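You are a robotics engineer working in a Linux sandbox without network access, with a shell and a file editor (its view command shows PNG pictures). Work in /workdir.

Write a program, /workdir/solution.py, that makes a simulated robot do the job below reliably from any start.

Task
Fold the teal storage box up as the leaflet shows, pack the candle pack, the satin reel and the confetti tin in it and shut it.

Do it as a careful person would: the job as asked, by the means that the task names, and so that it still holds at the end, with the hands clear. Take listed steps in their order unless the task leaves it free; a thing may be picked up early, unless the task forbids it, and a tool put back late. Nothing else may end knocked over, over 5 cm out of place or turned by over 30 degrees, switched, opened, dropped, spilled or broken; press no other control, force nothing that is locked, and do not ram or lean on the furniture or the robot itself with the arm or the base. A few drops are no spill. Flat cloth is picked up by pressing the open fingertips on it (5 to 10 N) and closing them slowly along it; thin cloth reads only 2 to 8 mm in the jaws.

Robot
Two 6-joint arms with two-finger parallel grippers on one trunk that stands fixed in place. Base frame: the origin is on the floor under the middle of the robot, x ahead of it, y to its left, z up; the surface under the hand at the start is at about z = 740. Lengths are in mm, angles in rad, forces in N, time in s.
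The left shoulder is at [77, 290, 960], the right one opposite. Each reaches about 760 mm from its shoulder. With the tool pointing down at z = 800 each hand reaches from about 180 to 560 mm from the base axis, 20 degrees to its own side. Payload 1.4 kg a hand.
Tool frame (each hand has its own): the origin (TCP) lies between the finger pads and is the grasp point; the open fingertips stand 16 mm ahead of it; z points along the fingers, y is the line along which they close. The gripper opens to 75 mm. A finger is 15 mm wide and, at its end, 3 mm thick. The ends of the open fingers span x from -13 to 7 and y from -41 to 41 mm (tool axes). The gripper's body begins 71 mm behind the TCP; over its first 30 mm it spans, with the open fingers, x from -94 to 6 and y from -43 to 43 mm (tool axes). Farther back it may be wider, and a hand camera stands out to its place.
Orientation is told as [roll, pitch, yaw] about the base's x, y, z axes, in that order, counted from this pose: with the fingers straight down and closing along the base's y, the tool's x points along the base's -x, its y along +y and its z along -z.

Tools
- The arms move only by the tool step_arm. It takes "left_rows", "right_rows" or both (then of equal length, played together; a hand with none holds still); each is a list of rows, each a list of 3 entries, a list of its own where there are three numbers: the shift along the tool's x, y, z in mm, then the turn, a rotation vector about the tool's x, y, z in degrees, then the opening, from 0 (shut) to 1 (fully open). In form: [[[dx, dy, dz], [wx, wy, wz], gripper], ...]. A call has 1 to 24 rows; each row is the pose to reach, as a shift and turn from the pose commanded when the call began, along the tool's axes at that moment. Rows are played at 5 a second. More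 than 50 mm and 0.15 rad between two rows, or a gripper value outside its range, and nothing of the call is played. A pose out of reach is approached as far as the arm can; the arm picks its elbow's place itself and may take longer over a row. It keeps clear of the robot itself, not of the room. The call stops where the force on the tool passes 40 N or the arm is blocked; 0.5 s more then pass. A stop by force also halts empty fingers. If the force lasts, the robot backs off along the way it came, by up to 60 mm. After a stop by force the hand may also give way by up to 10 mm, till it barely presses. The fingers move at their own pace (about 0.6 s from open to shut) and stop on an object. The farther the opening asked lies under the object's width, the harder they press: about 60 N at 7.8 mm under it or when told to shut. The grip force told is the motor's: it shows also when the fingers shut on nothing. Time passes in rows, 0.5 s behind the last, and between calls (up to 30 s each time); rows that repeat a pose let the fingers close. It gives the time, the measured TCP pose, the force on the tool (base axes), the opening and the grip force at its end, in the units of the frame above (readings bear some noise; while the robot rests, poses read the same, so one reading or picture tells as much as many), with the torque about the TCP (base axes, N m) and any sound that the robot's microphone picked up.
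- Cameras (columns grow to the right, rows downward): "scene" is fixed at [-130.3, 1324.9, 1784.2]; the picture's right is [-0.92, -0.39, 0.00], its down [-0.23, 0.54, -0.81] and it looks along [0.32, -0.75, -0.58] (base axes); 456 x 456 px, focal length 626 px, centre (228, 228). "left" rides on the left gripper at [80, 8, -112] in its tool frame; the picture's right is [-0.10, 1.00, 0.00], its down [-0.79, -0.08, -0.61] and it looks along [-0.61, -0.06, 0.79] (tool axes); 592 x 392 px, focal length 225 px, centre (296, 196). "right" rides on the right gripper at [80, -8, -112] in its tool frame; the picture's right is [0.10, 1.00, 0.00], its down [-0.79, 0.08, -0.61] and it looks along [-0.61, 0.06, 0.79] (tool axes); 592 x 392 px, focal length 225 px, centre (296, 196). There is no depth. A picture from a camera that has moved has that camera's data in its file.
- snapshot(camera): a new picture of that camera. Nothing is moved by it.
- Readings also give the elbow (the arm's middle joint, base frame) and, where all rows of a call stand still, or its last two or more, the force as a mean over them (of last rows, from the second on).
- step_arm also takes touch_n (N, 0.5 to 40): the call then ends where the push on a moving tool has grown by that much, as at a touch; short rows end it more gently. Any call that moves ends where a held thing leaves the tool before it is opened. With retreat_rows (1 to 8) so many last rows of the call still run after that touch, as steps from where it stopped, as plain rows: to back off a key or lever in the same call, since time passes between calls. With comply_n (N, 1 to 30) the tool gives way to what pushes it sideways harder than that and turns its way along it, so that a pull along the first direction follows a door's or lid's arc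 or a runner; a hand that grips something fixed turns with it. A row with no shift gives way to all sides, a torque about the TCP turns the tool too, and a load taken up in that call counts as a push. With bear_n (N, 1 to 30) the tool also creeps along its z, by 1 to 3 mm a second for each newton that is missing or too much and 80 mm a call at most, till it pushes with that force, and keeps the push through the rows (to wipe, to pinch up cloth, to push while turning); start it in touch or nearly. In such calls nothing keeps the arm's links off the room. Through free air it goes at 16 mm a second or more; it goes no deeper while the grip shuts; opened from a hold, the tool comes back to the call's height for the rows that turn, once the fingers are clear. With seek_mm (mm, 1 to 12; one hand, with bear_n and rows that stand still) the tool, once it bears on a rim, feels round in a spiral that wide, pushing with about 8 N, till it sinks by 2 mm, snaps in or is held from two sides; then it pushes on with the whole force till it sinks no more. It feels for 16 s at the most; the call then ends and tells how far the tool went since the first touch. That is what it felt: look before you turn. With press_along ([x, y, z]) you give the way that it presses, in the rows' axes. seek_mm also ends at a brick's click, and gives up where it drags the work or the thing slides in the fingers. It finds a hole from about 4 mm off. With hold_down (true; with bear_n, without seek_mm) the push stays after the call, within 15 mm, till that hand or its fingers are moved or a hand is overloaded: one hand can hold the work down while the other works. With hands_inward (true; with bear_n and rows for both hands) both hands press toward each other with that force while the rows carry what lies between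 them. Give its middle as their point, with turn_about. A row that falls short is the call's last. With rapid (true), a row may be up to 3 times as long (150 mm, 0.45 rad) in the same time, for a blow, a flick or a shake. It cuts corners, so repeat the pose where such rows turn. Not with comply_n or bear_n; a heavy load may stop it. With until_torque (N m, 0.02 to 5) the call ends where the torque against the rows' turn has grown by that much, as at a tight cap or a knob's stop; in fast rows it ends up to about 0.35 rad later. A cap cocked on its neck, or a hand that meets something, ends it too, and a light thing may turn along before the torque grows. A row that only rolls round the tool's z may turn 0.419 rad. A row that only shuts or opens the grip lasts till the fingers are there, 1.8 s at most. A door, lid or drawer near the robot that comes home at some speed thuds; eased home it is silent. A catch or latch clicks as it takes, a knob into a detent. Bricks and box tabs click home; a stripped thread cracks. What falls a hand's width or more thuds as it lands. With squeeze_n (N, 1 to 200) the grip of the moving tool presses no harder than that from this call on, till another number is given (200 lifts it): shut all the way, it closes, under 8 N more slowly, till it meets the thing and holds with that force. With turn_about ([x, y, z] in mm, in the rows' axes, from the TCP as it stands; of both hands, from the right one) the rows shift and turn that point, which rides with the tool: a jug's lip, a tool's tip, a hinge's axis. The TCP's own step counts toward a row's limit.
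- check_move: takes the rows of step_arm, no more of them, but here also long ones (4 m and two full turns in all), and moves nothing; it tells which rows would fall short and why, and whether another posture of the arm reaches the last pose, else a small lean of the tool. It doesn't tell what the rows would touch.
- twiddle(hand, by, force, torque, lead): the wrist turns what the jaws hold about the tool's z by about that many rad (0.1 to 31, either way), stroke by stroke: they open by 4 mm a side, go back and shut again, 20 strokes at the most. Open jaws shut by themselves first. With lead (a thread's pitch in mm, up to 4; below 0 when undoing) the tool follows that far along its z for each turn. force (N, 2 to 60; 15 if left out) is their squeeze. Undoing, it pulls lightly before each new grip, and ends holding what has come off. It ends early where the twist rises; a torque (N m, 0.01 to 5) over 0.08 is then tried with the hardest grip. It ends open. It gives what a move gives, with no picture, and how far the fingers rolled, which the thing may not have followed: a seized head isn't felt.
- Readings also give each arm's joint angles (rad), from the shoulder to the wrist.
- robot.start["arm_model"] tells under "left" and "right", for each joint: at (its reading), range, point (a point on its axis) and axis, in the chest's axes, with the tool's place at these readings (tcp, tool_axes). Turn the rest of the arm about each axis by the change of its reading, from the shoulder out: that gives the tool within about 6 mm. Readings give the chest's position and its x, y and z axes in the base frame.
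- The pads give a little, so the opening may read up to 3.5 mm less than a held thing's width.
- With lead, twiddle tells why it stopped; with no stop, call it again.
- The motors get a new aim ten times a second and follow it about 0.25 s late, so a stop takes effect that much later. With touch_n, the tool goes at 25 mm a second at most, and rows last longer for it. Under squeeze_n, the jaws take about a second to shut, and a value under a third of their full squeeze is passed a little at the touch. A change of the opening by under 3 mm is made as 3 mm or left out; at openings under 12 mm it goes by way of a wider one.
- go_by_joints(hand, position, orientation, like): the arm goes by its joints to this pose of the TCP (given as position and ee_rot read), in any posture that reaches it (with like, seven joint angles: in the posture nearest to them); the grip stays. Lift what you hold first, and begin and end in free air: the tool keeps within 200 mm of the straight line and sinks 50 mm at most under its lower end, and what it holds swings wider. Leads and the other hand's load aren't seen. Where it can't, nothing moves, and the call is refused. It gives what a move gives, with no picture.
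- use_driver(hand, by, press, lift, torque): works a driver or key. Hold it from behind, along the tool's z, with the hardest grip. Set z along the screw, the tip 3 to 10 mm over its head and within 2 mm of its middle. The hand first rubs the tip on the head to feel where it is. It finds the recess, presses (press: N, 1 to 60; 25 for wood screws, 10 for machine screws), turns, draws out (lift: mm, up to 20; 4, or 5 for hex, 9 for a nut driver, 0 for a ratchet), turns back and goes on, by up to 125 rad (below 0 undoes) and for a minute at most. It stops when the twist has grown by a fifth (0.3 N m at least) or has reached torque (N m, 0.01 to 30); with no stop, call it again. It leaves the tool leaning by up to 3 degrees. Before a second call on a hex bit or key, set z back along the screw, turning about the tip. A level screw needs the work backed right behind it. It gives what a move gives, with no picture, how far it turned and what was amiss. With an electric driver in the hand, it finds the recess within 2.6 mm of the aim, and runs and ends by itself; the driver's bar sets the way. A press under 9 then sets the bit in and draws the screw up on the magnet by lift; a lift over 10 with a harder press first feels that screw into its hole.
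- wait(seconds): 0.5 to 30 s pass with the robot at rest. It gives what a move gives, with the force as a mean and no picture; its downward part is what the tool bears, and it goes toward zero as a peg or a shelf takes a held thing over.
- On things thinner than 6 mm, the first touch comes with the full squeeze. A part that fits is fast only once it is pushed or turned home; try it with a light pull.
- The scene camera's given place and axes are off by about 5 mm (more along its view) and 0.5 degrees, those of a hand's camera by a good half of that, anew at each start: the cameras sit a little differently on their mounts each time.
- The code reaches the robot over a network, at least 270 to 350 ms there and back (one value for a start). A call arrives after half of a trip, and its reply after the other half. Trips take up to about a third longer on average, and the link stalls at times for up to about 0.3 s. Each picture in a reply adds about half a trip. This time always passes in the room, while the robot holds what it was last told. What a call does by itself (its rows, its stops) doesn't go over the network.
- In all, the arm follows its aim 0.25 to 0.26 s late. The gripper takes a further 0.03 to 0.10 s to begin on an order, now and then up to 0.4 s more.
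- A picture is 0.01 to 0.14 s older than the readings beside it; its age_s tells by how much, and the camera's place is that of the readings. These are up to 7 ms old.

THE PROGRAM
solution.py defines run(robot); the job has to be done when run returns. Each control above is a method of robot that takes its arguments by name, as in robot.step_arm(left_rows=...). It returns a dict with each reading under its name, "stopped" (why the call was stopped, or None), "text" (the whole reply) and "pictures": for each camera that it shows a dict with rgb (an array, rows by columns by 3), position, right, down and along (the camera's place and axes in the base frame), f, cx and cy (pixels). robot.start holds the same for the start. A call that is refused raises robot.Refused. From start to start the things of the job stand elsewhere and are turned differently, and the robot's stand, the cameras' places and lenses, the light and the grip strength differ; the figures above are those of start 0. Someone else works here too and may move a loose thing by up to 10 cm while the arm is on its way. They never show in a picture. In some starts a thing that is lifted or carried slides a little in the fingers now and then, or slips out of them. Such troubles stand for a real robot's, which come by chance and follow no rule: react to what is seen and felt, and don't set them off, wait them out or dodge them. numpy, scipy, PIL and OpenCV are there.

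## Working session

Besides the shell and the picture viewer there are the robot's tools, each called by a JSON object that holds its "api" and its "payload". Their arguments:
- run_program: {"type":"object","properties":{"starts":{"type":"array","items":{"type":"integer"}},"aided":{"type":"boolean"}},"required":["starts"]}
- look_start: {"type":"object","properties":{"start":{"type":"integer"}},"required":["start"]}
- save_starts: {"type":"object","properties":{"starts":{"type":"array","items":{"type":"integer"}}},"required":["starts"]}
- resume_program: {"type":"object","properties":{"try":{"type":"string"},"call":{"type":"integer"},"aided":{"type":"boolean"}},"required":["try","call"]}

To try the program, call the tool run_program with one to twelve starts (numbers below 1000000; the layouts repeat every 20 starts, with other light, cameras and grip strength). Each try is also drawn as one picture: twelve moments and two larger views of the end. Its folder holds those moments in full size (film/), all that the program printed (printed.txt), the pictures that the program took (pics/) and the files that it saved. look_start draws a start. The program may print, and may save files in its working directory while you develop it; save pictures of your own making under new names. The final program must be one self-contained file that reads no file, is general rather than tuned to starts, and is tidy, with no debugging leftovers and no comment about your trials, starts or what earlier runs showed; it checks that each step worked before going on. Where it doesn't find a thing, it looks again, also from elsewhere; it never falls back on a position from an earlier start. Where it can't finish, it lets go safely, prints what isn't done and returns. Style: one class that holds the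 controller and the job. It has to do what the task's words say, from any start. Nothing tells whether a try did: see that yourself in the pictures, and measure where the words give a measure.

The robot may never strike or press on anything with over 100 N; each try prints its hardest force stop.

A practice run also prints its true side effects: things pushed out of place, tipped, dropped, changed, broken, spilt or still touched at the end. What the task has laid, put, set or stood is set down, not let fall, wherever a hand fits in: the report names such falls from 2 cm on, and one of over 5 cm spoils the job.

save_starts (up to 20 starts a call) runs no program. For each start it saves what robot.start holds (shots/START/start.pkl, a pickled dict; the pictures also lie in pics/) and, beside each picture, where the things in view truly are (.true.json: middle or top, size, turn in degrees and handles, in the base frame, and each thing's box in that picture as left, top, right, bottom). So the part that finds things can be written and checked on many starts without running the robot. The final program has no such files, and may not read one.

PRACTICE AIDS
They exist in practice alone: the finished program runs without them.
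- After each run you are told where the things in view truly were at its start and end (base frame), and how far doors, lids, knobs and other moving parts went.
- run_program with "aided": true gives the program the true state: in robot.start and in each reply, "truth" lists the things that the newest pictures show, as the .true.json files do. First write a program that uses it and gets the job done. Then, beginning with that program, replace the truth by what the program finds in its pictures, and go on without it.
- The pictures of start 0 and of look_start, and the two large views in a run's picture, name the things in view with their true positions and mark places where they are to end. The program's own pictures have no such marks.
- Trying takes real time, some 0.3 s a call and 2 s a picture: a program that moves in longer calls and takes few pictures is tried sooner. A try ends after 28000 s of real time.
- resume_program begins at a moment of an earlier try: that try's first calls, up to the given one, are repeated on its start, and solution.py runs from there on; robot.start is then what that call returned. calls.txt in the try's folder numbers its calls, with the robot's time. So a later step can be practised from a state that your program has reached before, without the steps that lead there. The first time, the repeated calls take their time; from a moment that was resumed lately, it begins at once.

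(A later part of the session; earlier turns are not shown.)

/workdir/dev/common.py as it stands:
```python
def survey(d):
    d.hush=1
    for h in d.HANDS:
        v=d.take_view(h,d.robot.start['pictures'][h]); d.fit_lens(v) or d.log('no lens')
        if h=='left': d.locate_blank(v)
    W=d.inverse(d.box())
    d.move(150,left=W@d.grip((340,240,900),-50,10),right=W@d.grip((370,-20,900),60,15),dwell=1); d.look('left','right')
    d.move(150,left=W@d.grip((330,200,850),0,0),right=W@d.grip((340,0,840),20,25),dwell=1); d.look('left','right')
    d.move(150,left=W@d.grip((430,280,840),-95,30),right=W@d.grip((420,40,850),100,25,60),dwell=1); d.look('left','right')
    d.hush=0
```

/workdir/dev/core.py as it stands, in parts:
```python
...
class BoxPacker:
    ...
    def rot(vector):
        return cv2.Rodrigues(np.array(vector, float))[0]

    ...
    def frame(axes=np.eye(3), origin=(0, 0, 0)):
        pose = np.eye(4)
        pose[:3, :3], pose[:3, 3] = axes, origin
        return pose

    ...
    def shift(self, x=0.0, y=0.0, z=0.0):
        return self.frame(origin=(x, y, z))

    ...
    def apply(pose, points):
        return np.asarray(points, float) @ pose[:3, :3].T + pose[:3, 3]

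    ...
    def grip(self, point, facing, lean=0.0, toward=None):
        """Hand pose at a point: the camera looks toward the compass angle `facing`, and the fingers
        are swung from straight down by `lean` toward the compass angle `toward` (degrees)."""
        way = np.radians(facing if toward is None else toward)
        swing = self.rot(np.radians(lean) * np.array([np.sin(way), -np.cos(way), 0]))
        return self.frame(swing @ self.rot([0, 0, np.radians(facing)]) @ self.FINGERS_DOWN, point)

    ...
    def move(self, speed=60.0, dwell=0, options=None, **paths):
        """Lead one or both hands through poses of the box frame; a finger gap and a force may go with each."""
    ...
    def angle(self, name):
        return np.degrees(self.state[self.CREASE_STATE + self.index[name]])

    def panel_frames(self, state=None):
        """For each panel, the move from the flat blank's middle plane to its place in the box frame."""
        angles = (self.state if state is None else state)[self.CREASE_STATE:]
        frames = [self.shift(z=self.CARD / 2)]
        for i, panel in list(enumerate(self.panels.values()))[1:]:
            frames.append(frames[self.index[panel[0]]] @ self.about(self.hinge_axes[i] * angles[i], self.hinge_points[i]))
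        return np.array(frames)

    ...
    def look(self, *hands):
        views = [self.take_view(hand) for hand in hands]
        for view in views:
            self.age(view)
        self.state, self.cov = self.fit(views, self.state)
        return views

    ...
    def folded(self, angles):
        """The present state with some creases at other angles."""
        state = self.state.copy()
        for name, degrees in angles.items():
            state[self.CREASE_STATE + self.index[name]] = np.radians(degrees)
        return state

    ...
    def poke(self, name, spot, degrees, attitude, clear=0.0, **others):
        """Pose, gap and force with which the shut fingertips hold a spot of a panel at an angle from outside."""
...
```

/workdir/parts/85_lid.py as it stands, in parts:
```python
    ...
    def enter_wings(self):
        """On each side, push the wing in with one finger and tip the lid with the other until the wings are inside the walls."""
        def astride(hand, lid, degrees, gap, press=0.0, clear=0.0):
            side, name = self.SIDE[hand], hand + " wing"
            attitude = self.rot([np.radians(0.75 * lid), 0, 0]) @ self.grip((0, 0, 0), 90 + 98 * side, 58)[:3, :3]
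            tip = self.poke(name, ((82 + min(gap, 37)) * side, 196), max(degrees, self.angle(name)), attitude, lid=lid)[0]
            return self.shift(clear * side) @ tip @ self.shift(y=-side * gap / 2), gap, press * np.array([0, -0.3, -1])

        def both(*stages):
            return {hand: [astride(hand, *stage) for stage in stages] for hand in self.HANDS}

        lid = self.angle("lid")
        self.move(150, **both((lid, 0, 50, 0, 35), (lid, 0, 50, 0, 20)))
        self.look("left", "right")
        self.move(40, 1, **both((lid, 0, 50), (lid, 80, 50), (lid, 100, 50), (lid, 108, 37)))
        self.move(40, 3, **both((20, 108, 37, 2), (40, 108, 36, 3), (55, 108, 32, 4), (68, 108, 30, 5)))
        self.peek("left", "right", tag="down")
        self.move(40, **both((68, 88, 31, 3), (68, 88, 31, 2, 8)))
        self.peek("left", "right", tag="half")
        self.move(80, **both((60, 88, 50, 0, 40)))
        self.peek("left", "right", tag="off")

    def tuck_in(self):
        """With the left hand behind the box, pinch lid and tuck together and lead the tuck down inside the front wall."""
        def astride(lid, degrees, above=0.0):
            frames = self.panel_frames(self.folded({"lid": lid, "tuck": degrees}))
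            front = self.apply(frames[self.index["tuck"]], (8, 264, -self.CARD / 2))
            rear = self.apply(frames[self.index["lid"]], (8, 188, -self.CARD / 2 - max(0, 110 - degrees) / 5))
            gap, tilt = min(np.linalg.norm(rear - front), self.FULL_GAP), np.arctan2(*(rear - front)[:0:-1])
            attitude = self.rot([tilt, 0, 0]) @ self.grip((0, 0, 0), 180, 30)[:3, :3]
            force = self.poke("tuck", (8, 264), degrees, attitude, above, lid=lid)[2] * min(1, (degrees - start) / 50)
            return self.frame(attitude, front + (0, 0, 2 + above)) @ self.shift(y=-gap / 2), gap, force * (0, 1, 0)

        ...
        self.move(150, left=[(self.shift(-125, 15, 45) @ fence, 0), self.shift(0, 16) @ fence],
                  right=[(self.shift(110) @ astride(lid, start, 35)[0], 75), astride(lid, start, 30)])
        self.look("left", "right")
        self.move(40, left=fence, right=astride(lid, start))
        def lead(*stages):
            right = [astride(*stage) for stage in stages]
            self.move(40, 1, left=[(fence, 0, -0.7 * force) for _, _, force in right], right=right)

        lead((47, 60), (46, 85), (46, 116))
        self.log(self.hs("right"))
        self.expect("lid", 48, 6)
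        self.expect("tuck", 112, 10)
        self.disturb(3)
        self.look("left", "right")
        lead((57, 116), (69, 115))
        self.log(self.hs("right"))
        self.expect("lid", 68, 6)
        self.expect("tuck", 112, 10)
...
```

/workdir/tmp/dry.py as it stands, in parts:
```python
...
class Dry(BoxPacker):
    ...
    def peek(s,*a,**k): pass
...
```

```bash
cd /workdir && python3 - <<'E'
s=open('/workdir/parts/85_lid.py').read()
s=s.replace('''        lead((47, 60), (46, 85), (46, 116))
''','''        lead((55, 58), (61, 70), (61, 85))
        self.peek("left", "right", tag="85")
        lead((52, 100))
        self.peek("left", "right", tag="100")
        lead((47, 116))
''').replace("force * (0, 1, 0)","force * (0, 1, 0.6)")
open('/workdir/parts/85_lid.py','w').write(s)
E
P=-4 N=40 ./D 'd.tuck_in(); d.peek("scene")' 067 369
```

```text
lead:move(40, 1, left=[(fence, 0 l j4 29@1 pl 218 tb 67 pan 12 lid/fing@0 arm 24
lead:move(40, 1, left=[(fence, 0 r j4 66@0 pl 166 tb 134 pan 1 tuck/fing@0 arm 24
lead:move(40, 1, left=[(fence, 0 l j4 29@1 pl 218 tb 67 pan 13 lid/fing@0 arm 25
lead:move(40, 1, left=[(fence, 0 r j3 55@3 pl 118 tb 89 pan -1 lid/fing@3 arm 25
```

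{"api": "resume_program", "payload": {"try": "067_start0", "call": 369, "aided": true}}

```text
start 0: the program ran to its end; ended at 596 s after 20 calls; force stops 0; side effects: none; picture: runs/071_start0/film.png
truly, at the start (base frame, mm): teal storage box middle [388.0, 138.0, 741.0], turned -102.0 degrees; candle pack middle [543.0, -152.0, 753.0], turned -80.0 degrees; teal storage box inside top [392.0, 137.0, 743.0], turned -102.0 degrees; satin reel middle [448.0, -162.0, 754.0], turned -93.0 degrees; confetti tin middle [369.0, -172.0, 754.0], turned -73.0 degrees; parts tray middle [463.0, -161.0, 745.0], turned -83.0 degrees; teal storage box front wall middle [303.0, 156.0, 741.0], turned to 0.0 degrees (shut 90.0, open 0.0); teal storage box right inner wall middle [347.0, -49.0, 741.0], turned to 0.0 degrees (shut 90.0, open 0.0); teal storage box right front ear middle [280.0, 44.0, 741.0], turned to -0.0 degrees (shut 90.0, open 0.0); teal storage box right wall top middle [354.0, -17.0, 741.0], turned to 0.0 degrees (shut 90.0, open 0.0); teal storage box right outer wall middle [361.0, 16.0, 741.0], turned to -0.0 degrees (shut 90.0, open 0.0); teal storage box left front ear middle [329.0, 268.0, 741.0], turned to -0.0 degrees (shut 90.0, open 0.0); teal storage box right back ear middle [447.0, 7.0, 741.0], turned to 0.0 degrees (shut 90.0, open 0.0); teal storage box back wall middle [473.0, 119.0, 741.0], turned to -0.0 degrees (shut 90.0, open 0.0); teal storage box left outer wall middle [414.0, 259.0, 741.0], turned to -0.0 degrees (shut 90.0, open 0.0); teal storage box left wall top middle [421.0, 292.0, 741.0], turned to 0.0 degrees (shut 90.0, open 0.0)
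truly, at the end (base frame, mm): teal storage box middle [413.0, 45.0, 741.0], turned -87.0 degrees; satin reel middle [389.0, 14.0, 753.0], turned -91.0 degrees; teal storage box back wall middle [469.0, 48.0, 772.0], turned to 90.6 degrees (shut 90.0, open 0.0); teal storage box tuck flap middle [362.0, 42.0, 810.0], turned to 102.3 degrees (shut 90.0, open 0.0); teal storage box lid middle [416.0, 45.0, 820.0], turned to 71.1 degrees (shut 90.0, open 0.0); teal storage box front wall middle [356.0, 42.0, 772.0], turned to 89.5 degrees (shut 90.0, open 0.0); teal storage box right lid wing middle [413.0, -38.0, 799.0], turned to 88.5 degrees (shut 90.0, open 0.0); teal storage box right wall top middle [417.0, -45.0, 803.0], turned to 83.4 degrees (shut 90.0, open 0.0); teal storage box right front ear middle [386.0, -47.0, 771.0], turned to 89.5 degrees (shut 90.0, open 0.0); teal storage box right inner wall middle [417.0, -41.0, 773.0], turned to 95.9 degrees (shut 90.0, open 0.0); teal storage box left lid wing middle [404.0, 127.0, 799.0], turned to 88.5 degrees (shut 90.0, open 0.0); teal storage box left inner wall middle [408.0, 131.0, 773.0], turned to 93.7 degrees (shut 90.0, open 0.0); teal storage box left wall top middle [408.0, 135.0, 803.0], turned to 85.6 degrees (shut 90.0, open 0.0); teal storage box right outer wall middle [417.0, -48.0, 772.0], turned to 89.6 degrees (shut 90.0, open 0.0); teal storage box left outer wall middle [408.0, 138.0, 772.0], turned to 89.6 degrees (shut 90.0, open 0.0); parts tray middle [463.0, -161.0, 745.0], turned -83.0 degrees
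truly, parts that move: teal storage box front wall turns from 90 (shut) to 0 (open) degrees: 0 at the start, 0 to 89.5 on the way, 89.5 at the end; teal storage box right inner wall turns from 90 (shut) to 0 (open) degrees: 0 at the start, 0 to 95.9 on the way, 95.9 at the end; teal storage box right front ear turns from 90 (shut) to 0 (open) degrees: -0 at the start, -0 to 89.5 on the way, 89.5 at the end; teal storage box right wall top turns from 90 (shut) to 0 (open) degrees: 0 at the start, 0 to 83.4 on the way, 83.4 at the end; teal storage box right outer wall turns from 90 (shut) to 0 (open) degrees: -0 at the start, -0 to 89.6 on the way, 89.6 at the end; teal storage box left front ear turns from 90 (shut) to 0 (open) degrees: -0 at the start, -0 to -0 on the way, -0 at the end; teal storage box right back ear turns from 90 (shut) to 0 (open) degrees: 0 at the start, 0 to 0 on the way, 0 at the end; teal storage box back wall turns from 90 (shut) to 0 (open) degrees: -0 at the start, -0 to 91.3 on the way, 90.6 at the end
```

```bash
cd /workdir && ./L2
```

```text
/workdir/runs/071_start0
[372] l72/77 r121/134 box 407,50,741 y-89 t0 B=91 F=89 Lw=88 Rw=88 lid=48 tuck=47 |T box 403,48,741 y-90 t0 B=91 F=89 Lw=87 Rw=87 lid=47 tuck=46
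[376] 85 box 403,47,741 y-90 t0 B=91 F=89 Lw=88 Rw=88 lid=63 tuck=80 | l [-0.1 60.3 40.1] off[-0.1 -1.7 -1.9] F[ 0  5 -2] g0.0 | r [  9.8 -32.9  94.7] off[ 1.8  0.4 -0.3] F[-3  0  1] g61.2
[379] 100 box 405,46,741 y-89 t0 B=91 F=89 Lw=88 Rw=88 lid=61 tuck=83 | l [ 0.7 61.3 40.7] off[ 0.7 -0.7 -1.3] F[ 0  5 -2] g0.0 | r [ 11.7 -24.7 103.3] off[ 3.7  0.1 -1. ] F[ 3 -8  1] g52.8
[380] r [ 12.  -17.4 110. ] off[ 4.  -0.6  1.5] F[ 3 -9  3] g43.6
[382] l64/94 r35/116 box 408,47,741 y-89 t0 B=90 F=89 Lw=88 Rw=88 lid=55 tuck=112 |T box 406,46,744 y-88 t3 B=90 F=89 Lw=88 Rw=88 lid=59 tuck=94
[383] r [  8.  -20.2  88.2] off[-0.   7.5  9.3] F[ 0 -3  3] g43.3
[385] l70/102 r55/127 box 415,46,741 y-89 t0 B=91 F=89 Lw=88 Rw=88 lid=69 tuck=101 |T box 414,47,741 y-88 t0 B=90 F=89 Lw=88 Rw=88 lid=71 tuck=106
[388] off box 413,45,741 y-87 t0 B=90 F=89 Lw=88 Rw=88 lid=71 tuck=102 | l [ 0.1 76.2 41.8] off[ 0.1  0.2 -0.2] F[ 0  1 -1] g0.0 | r [  9.6 -35.8  95.7] off[ 1.6 -2.1 -3. ] F[ 2 -2  0] g58.7
[389]  box 413,45,741 y-87 t0 B=90 F=89 Lw=88 Rw=88 lid=71 tuck=102 | 
[389] end 594.7 cpu 2
```

```bash
cd /workdir && cat >> parts/85_lid.py <<'E'

    def press_lid(self):
        def at(lid, clear=0.0):
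            return self.poke("lid", (0, 210), lid, self.grip((0, 0, 0), 150, 25), clear)[0]

        start = self.angle("lid")
        self.move(120, right=[(at(start, 45), self.gap["right"]), (at(start, 25), 0)])
        self.move(30, right=[at(start), (at(80), 0, np.array([0, 0, -3.0])), (at(90), 0, np.array([0, 0, -4.0]))])
        self.peek("left", "right", tag="90")
        self.move(30, 20, right=(at(91), 0, np.array([0, 0, -12.0])))
        self.peek("left", "right", tag="pressed")
        self.move(60, right=at(90, 70))
        self.peek("left", "right", tag="off")
E
P=-4 N=40 ./D 'd.move(100,left=[d.shift(-110,0,30)@d.aimed("left"),d.grip((-190,-30,90),20,25)]); d.press_lid(); d.robot.wait(seconds=20); d.peek("left","scene")' 071 389
```

```text
Traceback (most recent call last):
  File "/workdir/tmp/d2.py", line 3, in <module>
    Dev=type('X',(),{}); exec(open('../dev/hooks.py').read()); exec(open('code.txt').read())
                                                               ~~~~^^^^^^^^^^^^^^^^^^^^^^^^^
  File "<string>", line 1, in <module>
AttributeError: 'types.SimpleNamespace' object has no attribute 'wait'
```

{"api": "resume_program", "payload": {"try": "071_start0", "call": 389, "aided": true}}

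```text
start 0: the program ran to its end; ended at 638 s after 14 calls; force stops 0; side effects: none; picture: runs/072_start0/film.png
truly, at the start (base frame, mm): teal storage box middle [388.0, 138.0, 741.0], turned -102.0 degrees; candle pack middle [543.0, -152.0, 753.0], turned -80.0 degrees; teal storage box inside top [392.0, 137.0, 743.0], turned -102.0 degrees; satin reel middle [448.0, -162.0, 754.0], turned -93.0 degrees; confetti tin middle [369.0, -172.0, 754.0], turned -73.0 degrees; parts tray middle [463.0, -161.0, 745.0], turned -83.0 degrees; teal storage box front wall middle [303.0, 156.0, 741.0], turned to 0.0 degrees (shut 90.0, open 0.0); teal storage box right inner wall middle [347.0, -49.0, 741.0], turned to 0.0 degrees (shut 90.0, open 0.0); teal storage box right front ear middle [280.0, 44.0, 741.0], turned to -0.0 degrees (shut 90.0, open 0.0); teal storage box right wall top middle [354.0, -17.0, 741.0], turned to 0.0 degrees (shut 90.0, open 0.0); teal storage box right outer wall middle [361.0, 16.0, 741.0], turned to -0.0 degrees (shut 90.0, open 0.0); teal storage box left front ear middle [329.0, 268.0, 741.0], turned to -0.0 degrees (shut 90.0, open 0.0); teal storage box right back ear middle [447.0, 7.0, 741.0], turned to 0.0 degrees (shut 90.0, open 0.0); teal storage box back wall middle [473.0, 119.0, 741.0], turned to -0.0 degrees (shut 90.0, open 0.0); teal storage box left outer wall middle [414.0, 259.0, 741.0], turned to -0.0 degrees (shut 90.0, open 0.0); teal storage box left wall top middle [421.0, 292.0, 741.0], turned to 0.0 degrees (shut 90.0, open 0.0)
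truly, at the end (base frame, mm): teal storage box lid middle [409.0, 41.0, 800.0], turned to 91.5 degrees (shut 90.0, open 0.0); teal storage box left wall top middle [403.0, 131.0, 803.0], turned to 85.6 degrees (shut 90.0, open 0.0); teal storage box front wall middle [352.0, 37.0, 772.0], turned to 89.5 degrees (shut 90.0, open 0.0); teal storage box tuck flap middle [355.0, 38.0, 771.0], turned to 88.1 degrees (shut 90.0, open 0.0); teal storage box right wall top middle [414.0, -49.0, 803.0], turned to 83.4 degrees (shut 90.0, open 0.0); teal storage box left outer wall middle [403.0, 134.0, 772.0], turned to 89.6 degrees (shut 90.0, open 0.0); teal storage box left inner wall middle [403.0, 127.0, 773.0], turned to 93.7 degrees (shut 90.0, open 0.0); teal storage box right lid wing middle [414.0, -41.0, 778.0], turned to 89.0 degrees (shut 90.0, open 0.0); teal storage box right inner wall middle [413.0, -46.0, 773.0], turned to 95.9 degrees (shut 90.0, open 0.0); teal storage box back wall middle [464.0, 44.0, 772.0], turned to 91.0 degrees (shut 90.0, open 0.0); teal storage box right outer wall middle [414.0, -53.0, 772.0], turned to 89.6 degrees (shut 90.0, open 0.0); parts tray middle [463.0, -161.0, 745.0], turned -83.0 degrees; box leaflet middle [800.0, 132.0, 873.0], turned -86.0 degrees
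truly, parts that move: teal storage box front wall turns from 90 (shut) to 0 (open) degrees: 0 at the start, 0 to 89.5 on the way, 89.5 at the end; teal storage box right inner wall turns from 90 (shut) to 0 (open) degrees: 0 at the start, 0 to 95.9 on the way, 95.9 at the end; teal storage box right front ear turns from 90 (shut) to 0 (open) degrees: -0 at the start, -0 to 89.5 on the way, 89.5 at the end; teal storage box right wall top turns from 90 (shut) to 0 (open) degrees: 0 at the start, 0 to 83.4 on the way, 83.4 at the end; teal storage box right outer wall turns from 90 (shut) to 0 (open) degrees: -0 at the start, -0 to 89.6 on the way, 89.6 at the end; teal storage box left front ear turns from 90 (shut) to 0 (open) degrees: -0 at the start, -0 to -0 on the way, -0 at the end; teal storage box right back ear turns from 90 (shut) to 0 (open) degrees: 0 at the start, 0 to 0 on the way, 0 at the end; teal storage box back wall turns from 90 (shut) to 0 (open) degrees: -0 at the start, -0 to 91 on the way, 91 at the end
```

```bash
cd /workdir && ./L2
```

```text
/workdir/runs/072_start0
[394] 90 box 413,45,741 y-87 t0 B=90 F=89 Lw=89 Rw=89 lid=91 tuck=88 | l [-190.2  -29.9   90. ] off[-0.2  0.1  0. ] F[0 2 0] g0.0 | r [  1.2 -37.3  61.2] off[ 1.2 -0.8 -4.6] F[-1  1  3] g0.0
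[397] pressed box 413,45,741 y-87 t0 B=90 F=89 Lw=89 Rw=89 lid=91 tuck=88 | l [-190.4  -30.1   90. ] off[-0.4 -0.1  0. ] F[1 2 0] g0.0 | r [  2.4 -37.8  59.5] off[ 2.4 -0.9 -4.1] F[ 1  1 14] g0.0
[400] off box 408,41,741 y-87 t0 B=91 F=89 Lw=89 Rw=89 lid=91 tuck=88 | l [-190.5  -30.3   90. ] off[-0.5 -0.3  0. ] F[1 2 0] g0.0 | r [  0.9 -38.3 132.3] off[ 0.9 -0.4 -3. ] F[-3  4 -1] g0.0
[403]  lid=91 B=91 F=89 Lw=89 Rw=89 tuck=88 | l [-190.5  -30.3   90. ] off[-0.5 -0.3  0. ] F[1 2 0] g0.0
[403] end 615.3 cpu 1
```

View /workdir/runs/072_start0/film.png

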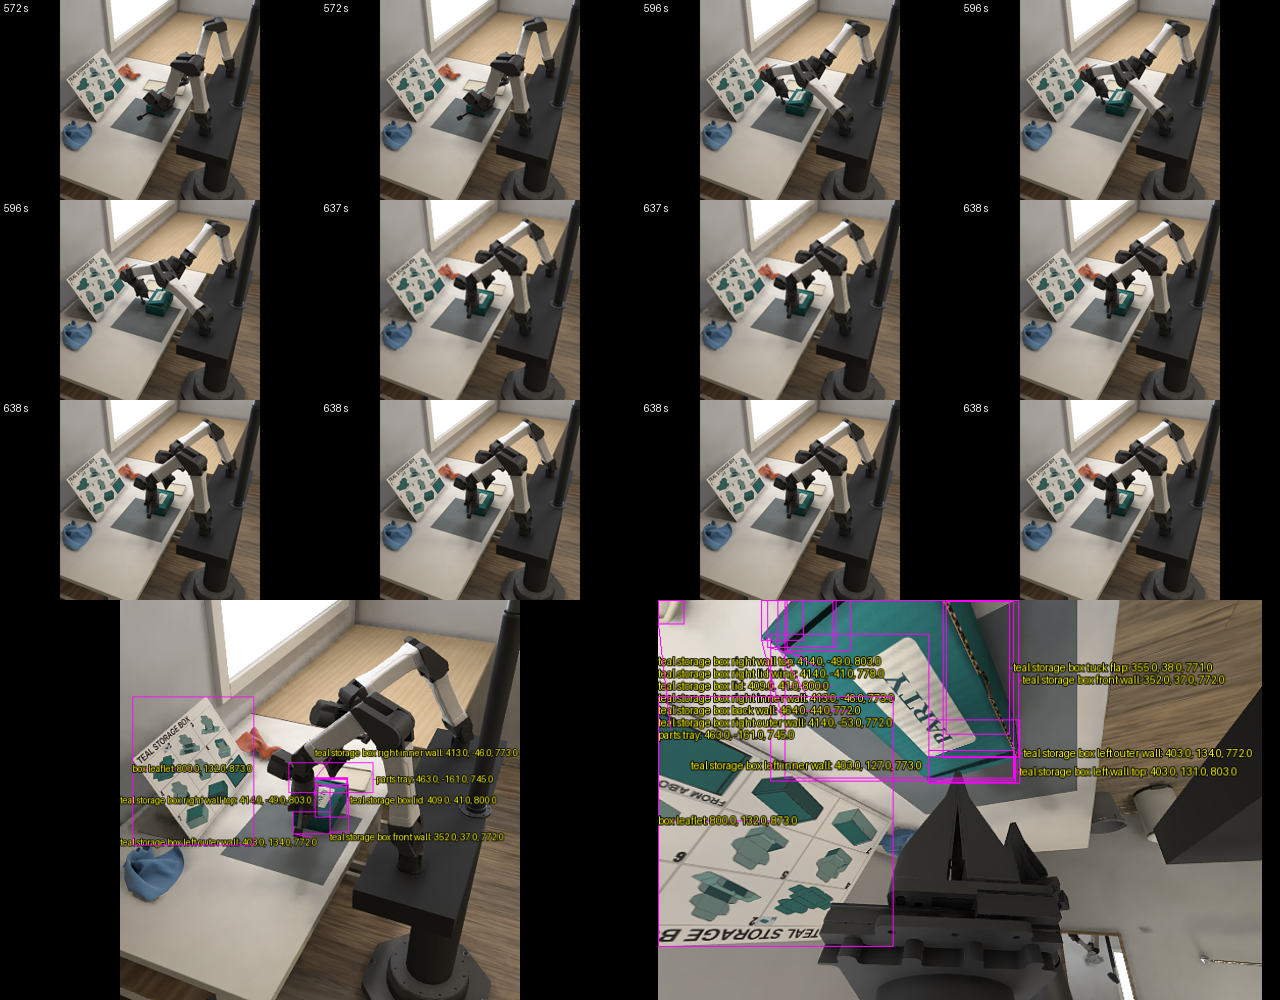

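```bash
cd /workdir && python3 - <<'E'
s=open('/workdir/parts/85_lid.py').read()
old=s[s.index("    def tuck_in"):s.index("    def press_lid")]
new='''    def tuck_in(self, err=(0, 0, 0)):
        """With the left hand behind the box, fold the tuck under with one finger and push the lid down with the other."""
        def astride(y, z, gap=64, force=(0, 0)):
            attitude = self.rot([0.35, 0, 0]) @ self.grip((0, 0, 0), 180, 30)[:3, :3]
            return self.shift(*err) @ self.frame(attitude, (10, y, z + 3)) @ self.shift(y=-gap / 2), gap, np.r_[0, force]

        def on_tuck(lid, degrees):
            return self.apply(self.panel_frames(self.folded({"lid": lid, "tuck": degrees}))[self.index["tuck"]], (0, 275, -1.4))[1:]

        def lead(*stages):
            self.move(30, 1, left=[(fence, 0, force * (0, -0.8, 0)) for _, _, force in stages], right=list(stages))
            self.peek("left", "right")

        fence, lid, start = self.grip((0, 61, 42), 40, 40, -15), self.angle("lid"), self.angle("tuck")
        y, z = on_tuck(lid, start)
        self.move(150, left=[(self.shift(-125, 15, 45) @ fence, 0), self.shift(0, 16) @ fence],
                  right=[(self.shift(110) @ astride(y, z + 35)[0], 64), astride(y, z + 25)])
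        self.look("left", "right")
        self.move(40, left=fence, right=astride(*on_tuck(lid, start)))
        lead(astride(*on_tuck(lid + 3, 72), 64, (0.5, -2)), astride(*on_tuck(50, 92), 64, (2.3, -2)), astride(-41, 88, 64, (3.5, -1)))
        lead(astride(-41, 88, 46, (3.5, -1)))
        lead(astride(-42, 66, 46, (3.5, -4)))
        self.move(50, left=[fence, self.shift(0, 16) @ fence], right=[astride(-50, 80, 60), astride(-56, 130, 70)])
        self.peek("left", "right", tag="off")

'''
s=s.replace(old,new)
s=s.replace("(55, 108, 32, 4), (68, 108, 30, 5)","(55, 108, 32, 3), (63, 108, 30, 3)").replace("(68, 88, 31, 3), (68, 88, 31, 2, 8)","(62, 88, 31, 1), (62, 88, 31, 1, 8)")
open('/workdir/parts/85_lid.py','w').write(s)
E
P=-4 N=40 ./D 'd.tuck_in()' 067 369;  ./B 'd.enter_wings(); d.disturb(12); d.look("left","right"); d.tuck_in()' 066 354
```

```text
lead:move(30, 1, left=[(fence, 0 l j4 31@6 pl 221 tb 67 pan 12 lid/fing@0 arm 27
lead:move(30, 1, left=[(fence, 0 r j3 65@2 pl 128 tb 120 pan -1 tuck/fing@5 arm 27
```

{"api": "resume_program", "payload": {"try": "066_start0", "call": 354, "aided": true}}

```text
start 0: the program ran to its end; ended at 595 s after 31 calls; force stops 0; side effects: none; picture: runs/073_start0/film.png
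truly, at the start (base frame, mm): teal storage box middle [388.0, 138.0, 741.0], turned -102.0 degrees; candle pack middle [543.0, -152.0, 753.0], turned -80.0 degrees; teal storage box inside top [392.0, 137.0, 743.0], turned -102.0 degrees; satin reel middle [448.0, -162.0, 754.0], turned -93.0 degrees; confetti tin middle [369.0, -172.0, 754.0], turned -73.0 degrees; parts tray middle [463.0, -161.0, 745.0], turned -83.0 degrees; teal storage box front wall middle [303.0, 156.0, 741.0], turned to 0.0 degrees (shut 90.0, open 0.0); teal storage box right inner wall middle [347.0, -49.0, 741.0], turned to 0.0 degrees (shut 90.0, open 0.0); teal storage box right front ear middle [280.0, 44.0, 741.0], turned to -0.0 degrees (shut 90.0, open 0.0); teal storage box right wall top middle [354.0, -17.0, 741.0], turned to 0.0 degrees (shut 90.0, open 0.0); teal storage box right outer wall middle [361.0, 16.0, 741.0], turned to -0.0 degrees (shut 90.0, open 0.0); teal storage box left front ear middle [329.0, 268.0, 741.0], turned to -0.0 degrees (shut 90.0, open 0.0); teal storage box right back ear middle [447.0, 7.0, 741.0], turned to 0.0 degrees (shut 90.0, open 0.0); teal storage box back wall middle [473.0, 119.0, 741.0], turned to -0.0 degrees (shut 90.0, open 0.0); teal storage box left outer wall middle [414.0, 259.0, 741.0], turned to -0.0 degrees (shut 90.0, open 0.0); teal storage box left wall top middle [421.0, 292.0, 741.0], turned to 0.0 degrees (shut 90.0, open 0.0)
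truly, at the end (base frame, mm): teal storage box middle [406.0, 49.0, 741.0], turned -87.0 degrees; candle pack middle [404.0, 81.0, 752.0], turned -87.0 degrees; teal storage box inside top [410.0, 49.0, 743.0], turned -87.0 degrees; satin reel middle [382.0, 17.0, 753.0], turned -92.0 degrees; confetti tin middle [431.0, 20.0, 753.0], turned -70.0 degrees; teal storage box back wall middle [462.0, 51.0, 772.0], turned to 90.9 degrees (shut 90.0, open 0.0); teal storage box tuck flap middle [360.0, 47.0, 867.0], turned to 74.5 degrees (shut 90.0, open 0.0); teal storage box lid middle [422.0, 49.0, 841.0], turned to 44.0 degrees (shut 90.0, open 0.0); teal storage box right lid wing middle [410.0, -34.0, 826.0], turned to 87.8 degrees (shut 90.0, open 0.0); teal storage box left lid wing middle [402.0, 131.0, 826.0], turned to 87.8 degrees (shut 90.0, open 0.0); teal storage box left inner wall middle [402.0, 135.0, 774.0], turned to 97.8 degrees (shut 90.0, open 0.0); teal storage box left wall top middle [401.0, 139.0, 803.0], turned to 81.4 degrees (shut 90.0, open 0.0); teal storage box left outer wall middle [401.0, 142.0, 772.0], turned to 89.6 degrees (shut 90.0, open 0.0); teal storage box right inner wall middle [410.0, -38.0, 774.0], turned to 98.7 degrees (shut 90.0, open 0.0); teal storage box front wall middle [349.0, 46.0, 772.0], turned to 89.5 degrees (shut 90.0, open 0.0); parts tray middle [463.0, -161.0, 745.0], turned -83.0 degrees
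truly, parts that move: teal storage box front wall turns from 90 (shut) to 0 (open) degrees: 0 at the start, 0 to 89.5 on the way, 89.5 at the end; teal storage box right inner wall turns from 90 (shut) to 0 (open) degrees: 0 at the start, 0 to 98.7 on the way, 98.7 at the end; teal storage box right front ear turns from 90 (shut) to 0 (open) degrees: -0 at the start, -0 to 89.5 on the way, 89.5 at the end; teal storage box right wall top turns from 90 (shut) to 0 (open) degrees: 0 at the start, 0 to 80.5 on the way, 80.5 at the end; teal storage box right outer wall turns from 90 (shut) to 0 (open) degrees: -0 at the start, -0 to 89.6 on the way, 89.6 at the end; teal storage box left front ear turns from 90 (shut) to 0 (open) degrees: -0 at the start, -0 to 89.5 on the way, 89.5 at the end; teal storage box right back ear turns from 90 (shut) to 0 (open) degrees: 0 at the start, 0 to 0 on the way, 0 at the end; teal storage box back wall turns from 90 (shut) to 0 (open) degrees: -0 at the start, -0 to 91.3 on the way, 90.9 at the end
```

```bash
cd /workdir && ./L2
```

```text
/workdir/runs/073_start0
[357] l142/194 r145/197 box 409,52,741 y-90 t0 B=89 F=89 Lw=58 Rw=60 tuck=48 |T box 407,49,741 y-91 t0 Lw=59 Rw=61 tuck=46
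[361] down box 402,49,741 y-90 t0 B=91 F=89 Lw=110 Rw=112 lid=68 tuck=46 | l [-78.  -22.7  75.7] off[-2.7 -6.6 -7.4] F[-2  1  4] g29.0 | r [ 77.8 -20.8  77.3] off[ 2.5 -4.7 -5.9] F[1 0 6] g28.8
[364] half box 400,49,741 y-90 t0 B=91 F=89 Lw=100 Rw=103 lid=65 tuck=46 | l [-82.6 -22.2  79. ] off[-1.  -4.1 -2.4] F[ 0  0 -1] g31.0 | r [ 81.6 -19.2  81.1] off[ 0.8 -1.1 -0.4] F[-1  1 -2] g31.9
[367] off box 400,50,741 y-90 t0 F=89 Lw=87 Rw=87 lid=42 tuck=46 | l [-115.4  -14.3   84.8] off[ 0.8 -0.4 -0.3] F[ 2  0 -4] g50.2 | r [115.3 -14.5  85.5] off[ 0.4 -0.6  0.4] F[-2  0 -2] g49.9
[369] l56/115 r80/122 box 405,53,741 y-89 t0 B=91 F=90 Lw=88 Rw=88 lid=42 tuck=47 |T box 400,50,741 y-90 t0 F=89 Lw=87 Rw=87 lid=42 tuck=46
[372] l115/120 r104/112 box 404,53,741 y-90 t0 B=91 F=90 Lw=88 Rw=88 lid=42 tuck=47 |T box 400,50,741 y-90 t0 B=91 F=89 Lw=87 Rw=87 lid=42 tuck=46
[376]  box 399,49,741 y-89 t0 B=91 F=89 Lw=88 Rw=88 lid=53 tuck=111 | l [-0.1 59.9 39.6] off[-0.1 -1.1 -2.4] F[-1  1 -1] g0.0 | r [ 13.8 -14.2  98.3] off[ 3.8 -3.3 -3.7] F[ 0 -4  2] g65.1
[379]  box 399,49,741 y-89 t0 B=91 F=89 Lw=88 Rw=88 lid=50 tuck=123 | l [-0.1 60.  39.6] off[-0.1 -1.  -2.4] F[-2  2 -1] g0.0 | r [ 13.8 -13.7  99. ] off[3.7 5.7 0.1] F[-2  1  2] g46.4
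[382]  box 399,49,741 y-89 t0 B=90 F=89 Lw=88 Rw=88 lid=61 tuck=131 | l [-0.1 60.  39.6] off[-0.1 -1.  -2.4] F[-2  1 -2] g0.0 | r [ 13.6 -11.5  82. ] off[3.6 9.  5.1] F[ 1 -2  5] g46.0
[385] off box 406,49,741 y-87 t0 B=90 F=89 Lw=87 Rw=87 lid=44 tuck=74 | l [ 0.8 75.4 43.3] off[ 0.8 -1.6  1.3] F[-1 -6  0] g0.0 | r [ 11.2 -24.3 142.2] off[ 1.2 -1.2 -2.8] F[ 1  0 -2] g69.7
[385] end 593.7 cpu 2
```

```bash
cd /workdir; ls; wc -l parts/*.py dev/*.py; cat B D L L2 build.py show.py
```

```text
B
D
L
L2
build.py
dev
parts
pics
runs
shots
show.py
solution.py
start0
tmp
    72 parts/00_head.py
    45 parts/10_geom.py
   163 parts/20_arm.py
   100 parts/30_blank.py
   192 parts/40_see.py
    43 parts/45_lens.py
   120 parts/50_hold.py
    91 parts/60_walls.py
    93 parts/70_sides.py
   111 parts/80_goods.py
    93 parts/85_lid.py
    58 dev/base0.py
    10 dev/common.py
  1123 dev/core.py
    12 dev/e1.py
    27 dev/e2.py
    96 dev/harness.py
    10 dev/hooks.py
   110 dev/model0.py
  2569 total
#!/bin/bash
# B "code" [try call]
{ cat /workdir/dev/hooks.py; echo "def experiment(d):"; echo "$1" | sed 's/^/    /'; } > /workdir/dev/e1.py
/workdir/build.py /workdir/dev/e1.py $2 $3
#!/bin/bash
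# D "code" try call : dry run, then build
cd /workdir; ./build.py; echo "$1" > tmp/code.txt; (cd tmp; python3 d2.py $2 $3 2>&1 | cut -c1-170 | tail -${N:-14}); ./B "$1" $2 $3
#!/bin/bash
n=$(basename $(ls -d /workdir/runs/${1}* | tail -1) | cut -d_ -f1); for d in /workdir/runs/${n}_*; do echo $d; cat $d/log.txt; done
#!/bin/bash
/workdir/L ${1:-0} | sed -E 's/ [LR](be|fe|i|o|t)=[0-9]+//g' | cut -c1-230 | tail -${N:-40}
#!/usr/bin/env python3
"""build.py exp.py [try call]  |  build.py final"""
import sys,glob,pickle,base64
src=''.join(open(f).read() for f in sorted(glob.glob('/workdir/parts/*.py')))
open('/workdir/dev/core.py','w').write(src)
if len(sys.argv)<2: sys.exit()
if sys.argv[1]=='final':
    src=src.rstrip()+'\n\n\ndef run(robot):\n    BoxPacker(robot).run()\n'
else:
    saved=''
    if len(sys.argv)>2: saved=base64.b64encode(pickle.load(open(glob.glob(f'/workdir/runs/{sys.argv[2]}*')[0]+'/states.pkl','rb'))[int(sys.argv[3])]).decode()
    src+=f'\nSAVED={saved!r}\n'+open('/workdir/dev/harness.py').read()+open('/workdir/dev/common.py').read()+open(sys.argv[1]).read()
compile(src,'s','exec'); open('/workdir/solution.py','w').write(src)
#!/usr/bin/env python3
"""show.py run cols scale calls..."""
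import sys,glob,cv2
sys.path.insert(0,'/workdir/tmp')
from mont import mont
d=sorted(glob.glob(f'/workdir/runs/{sys.argv[1]}*'))[-1]; ims=[]
for c in sys.argv[4:]:
    i=cv2.imread(f'{d}/v{int(c):03d}.jpg')
    if i.shape[1]>1000: i=i[150:]
    else: i=cv2.resize(i,(634,634))
    cv2.putText(i,c,(5,35),0,1.2,(0,255,255),2); ims.append(i)
mont(ims,int(sys.argv[2]),'/workdir/tmp/a.png',float(sys.argv[3]))
```

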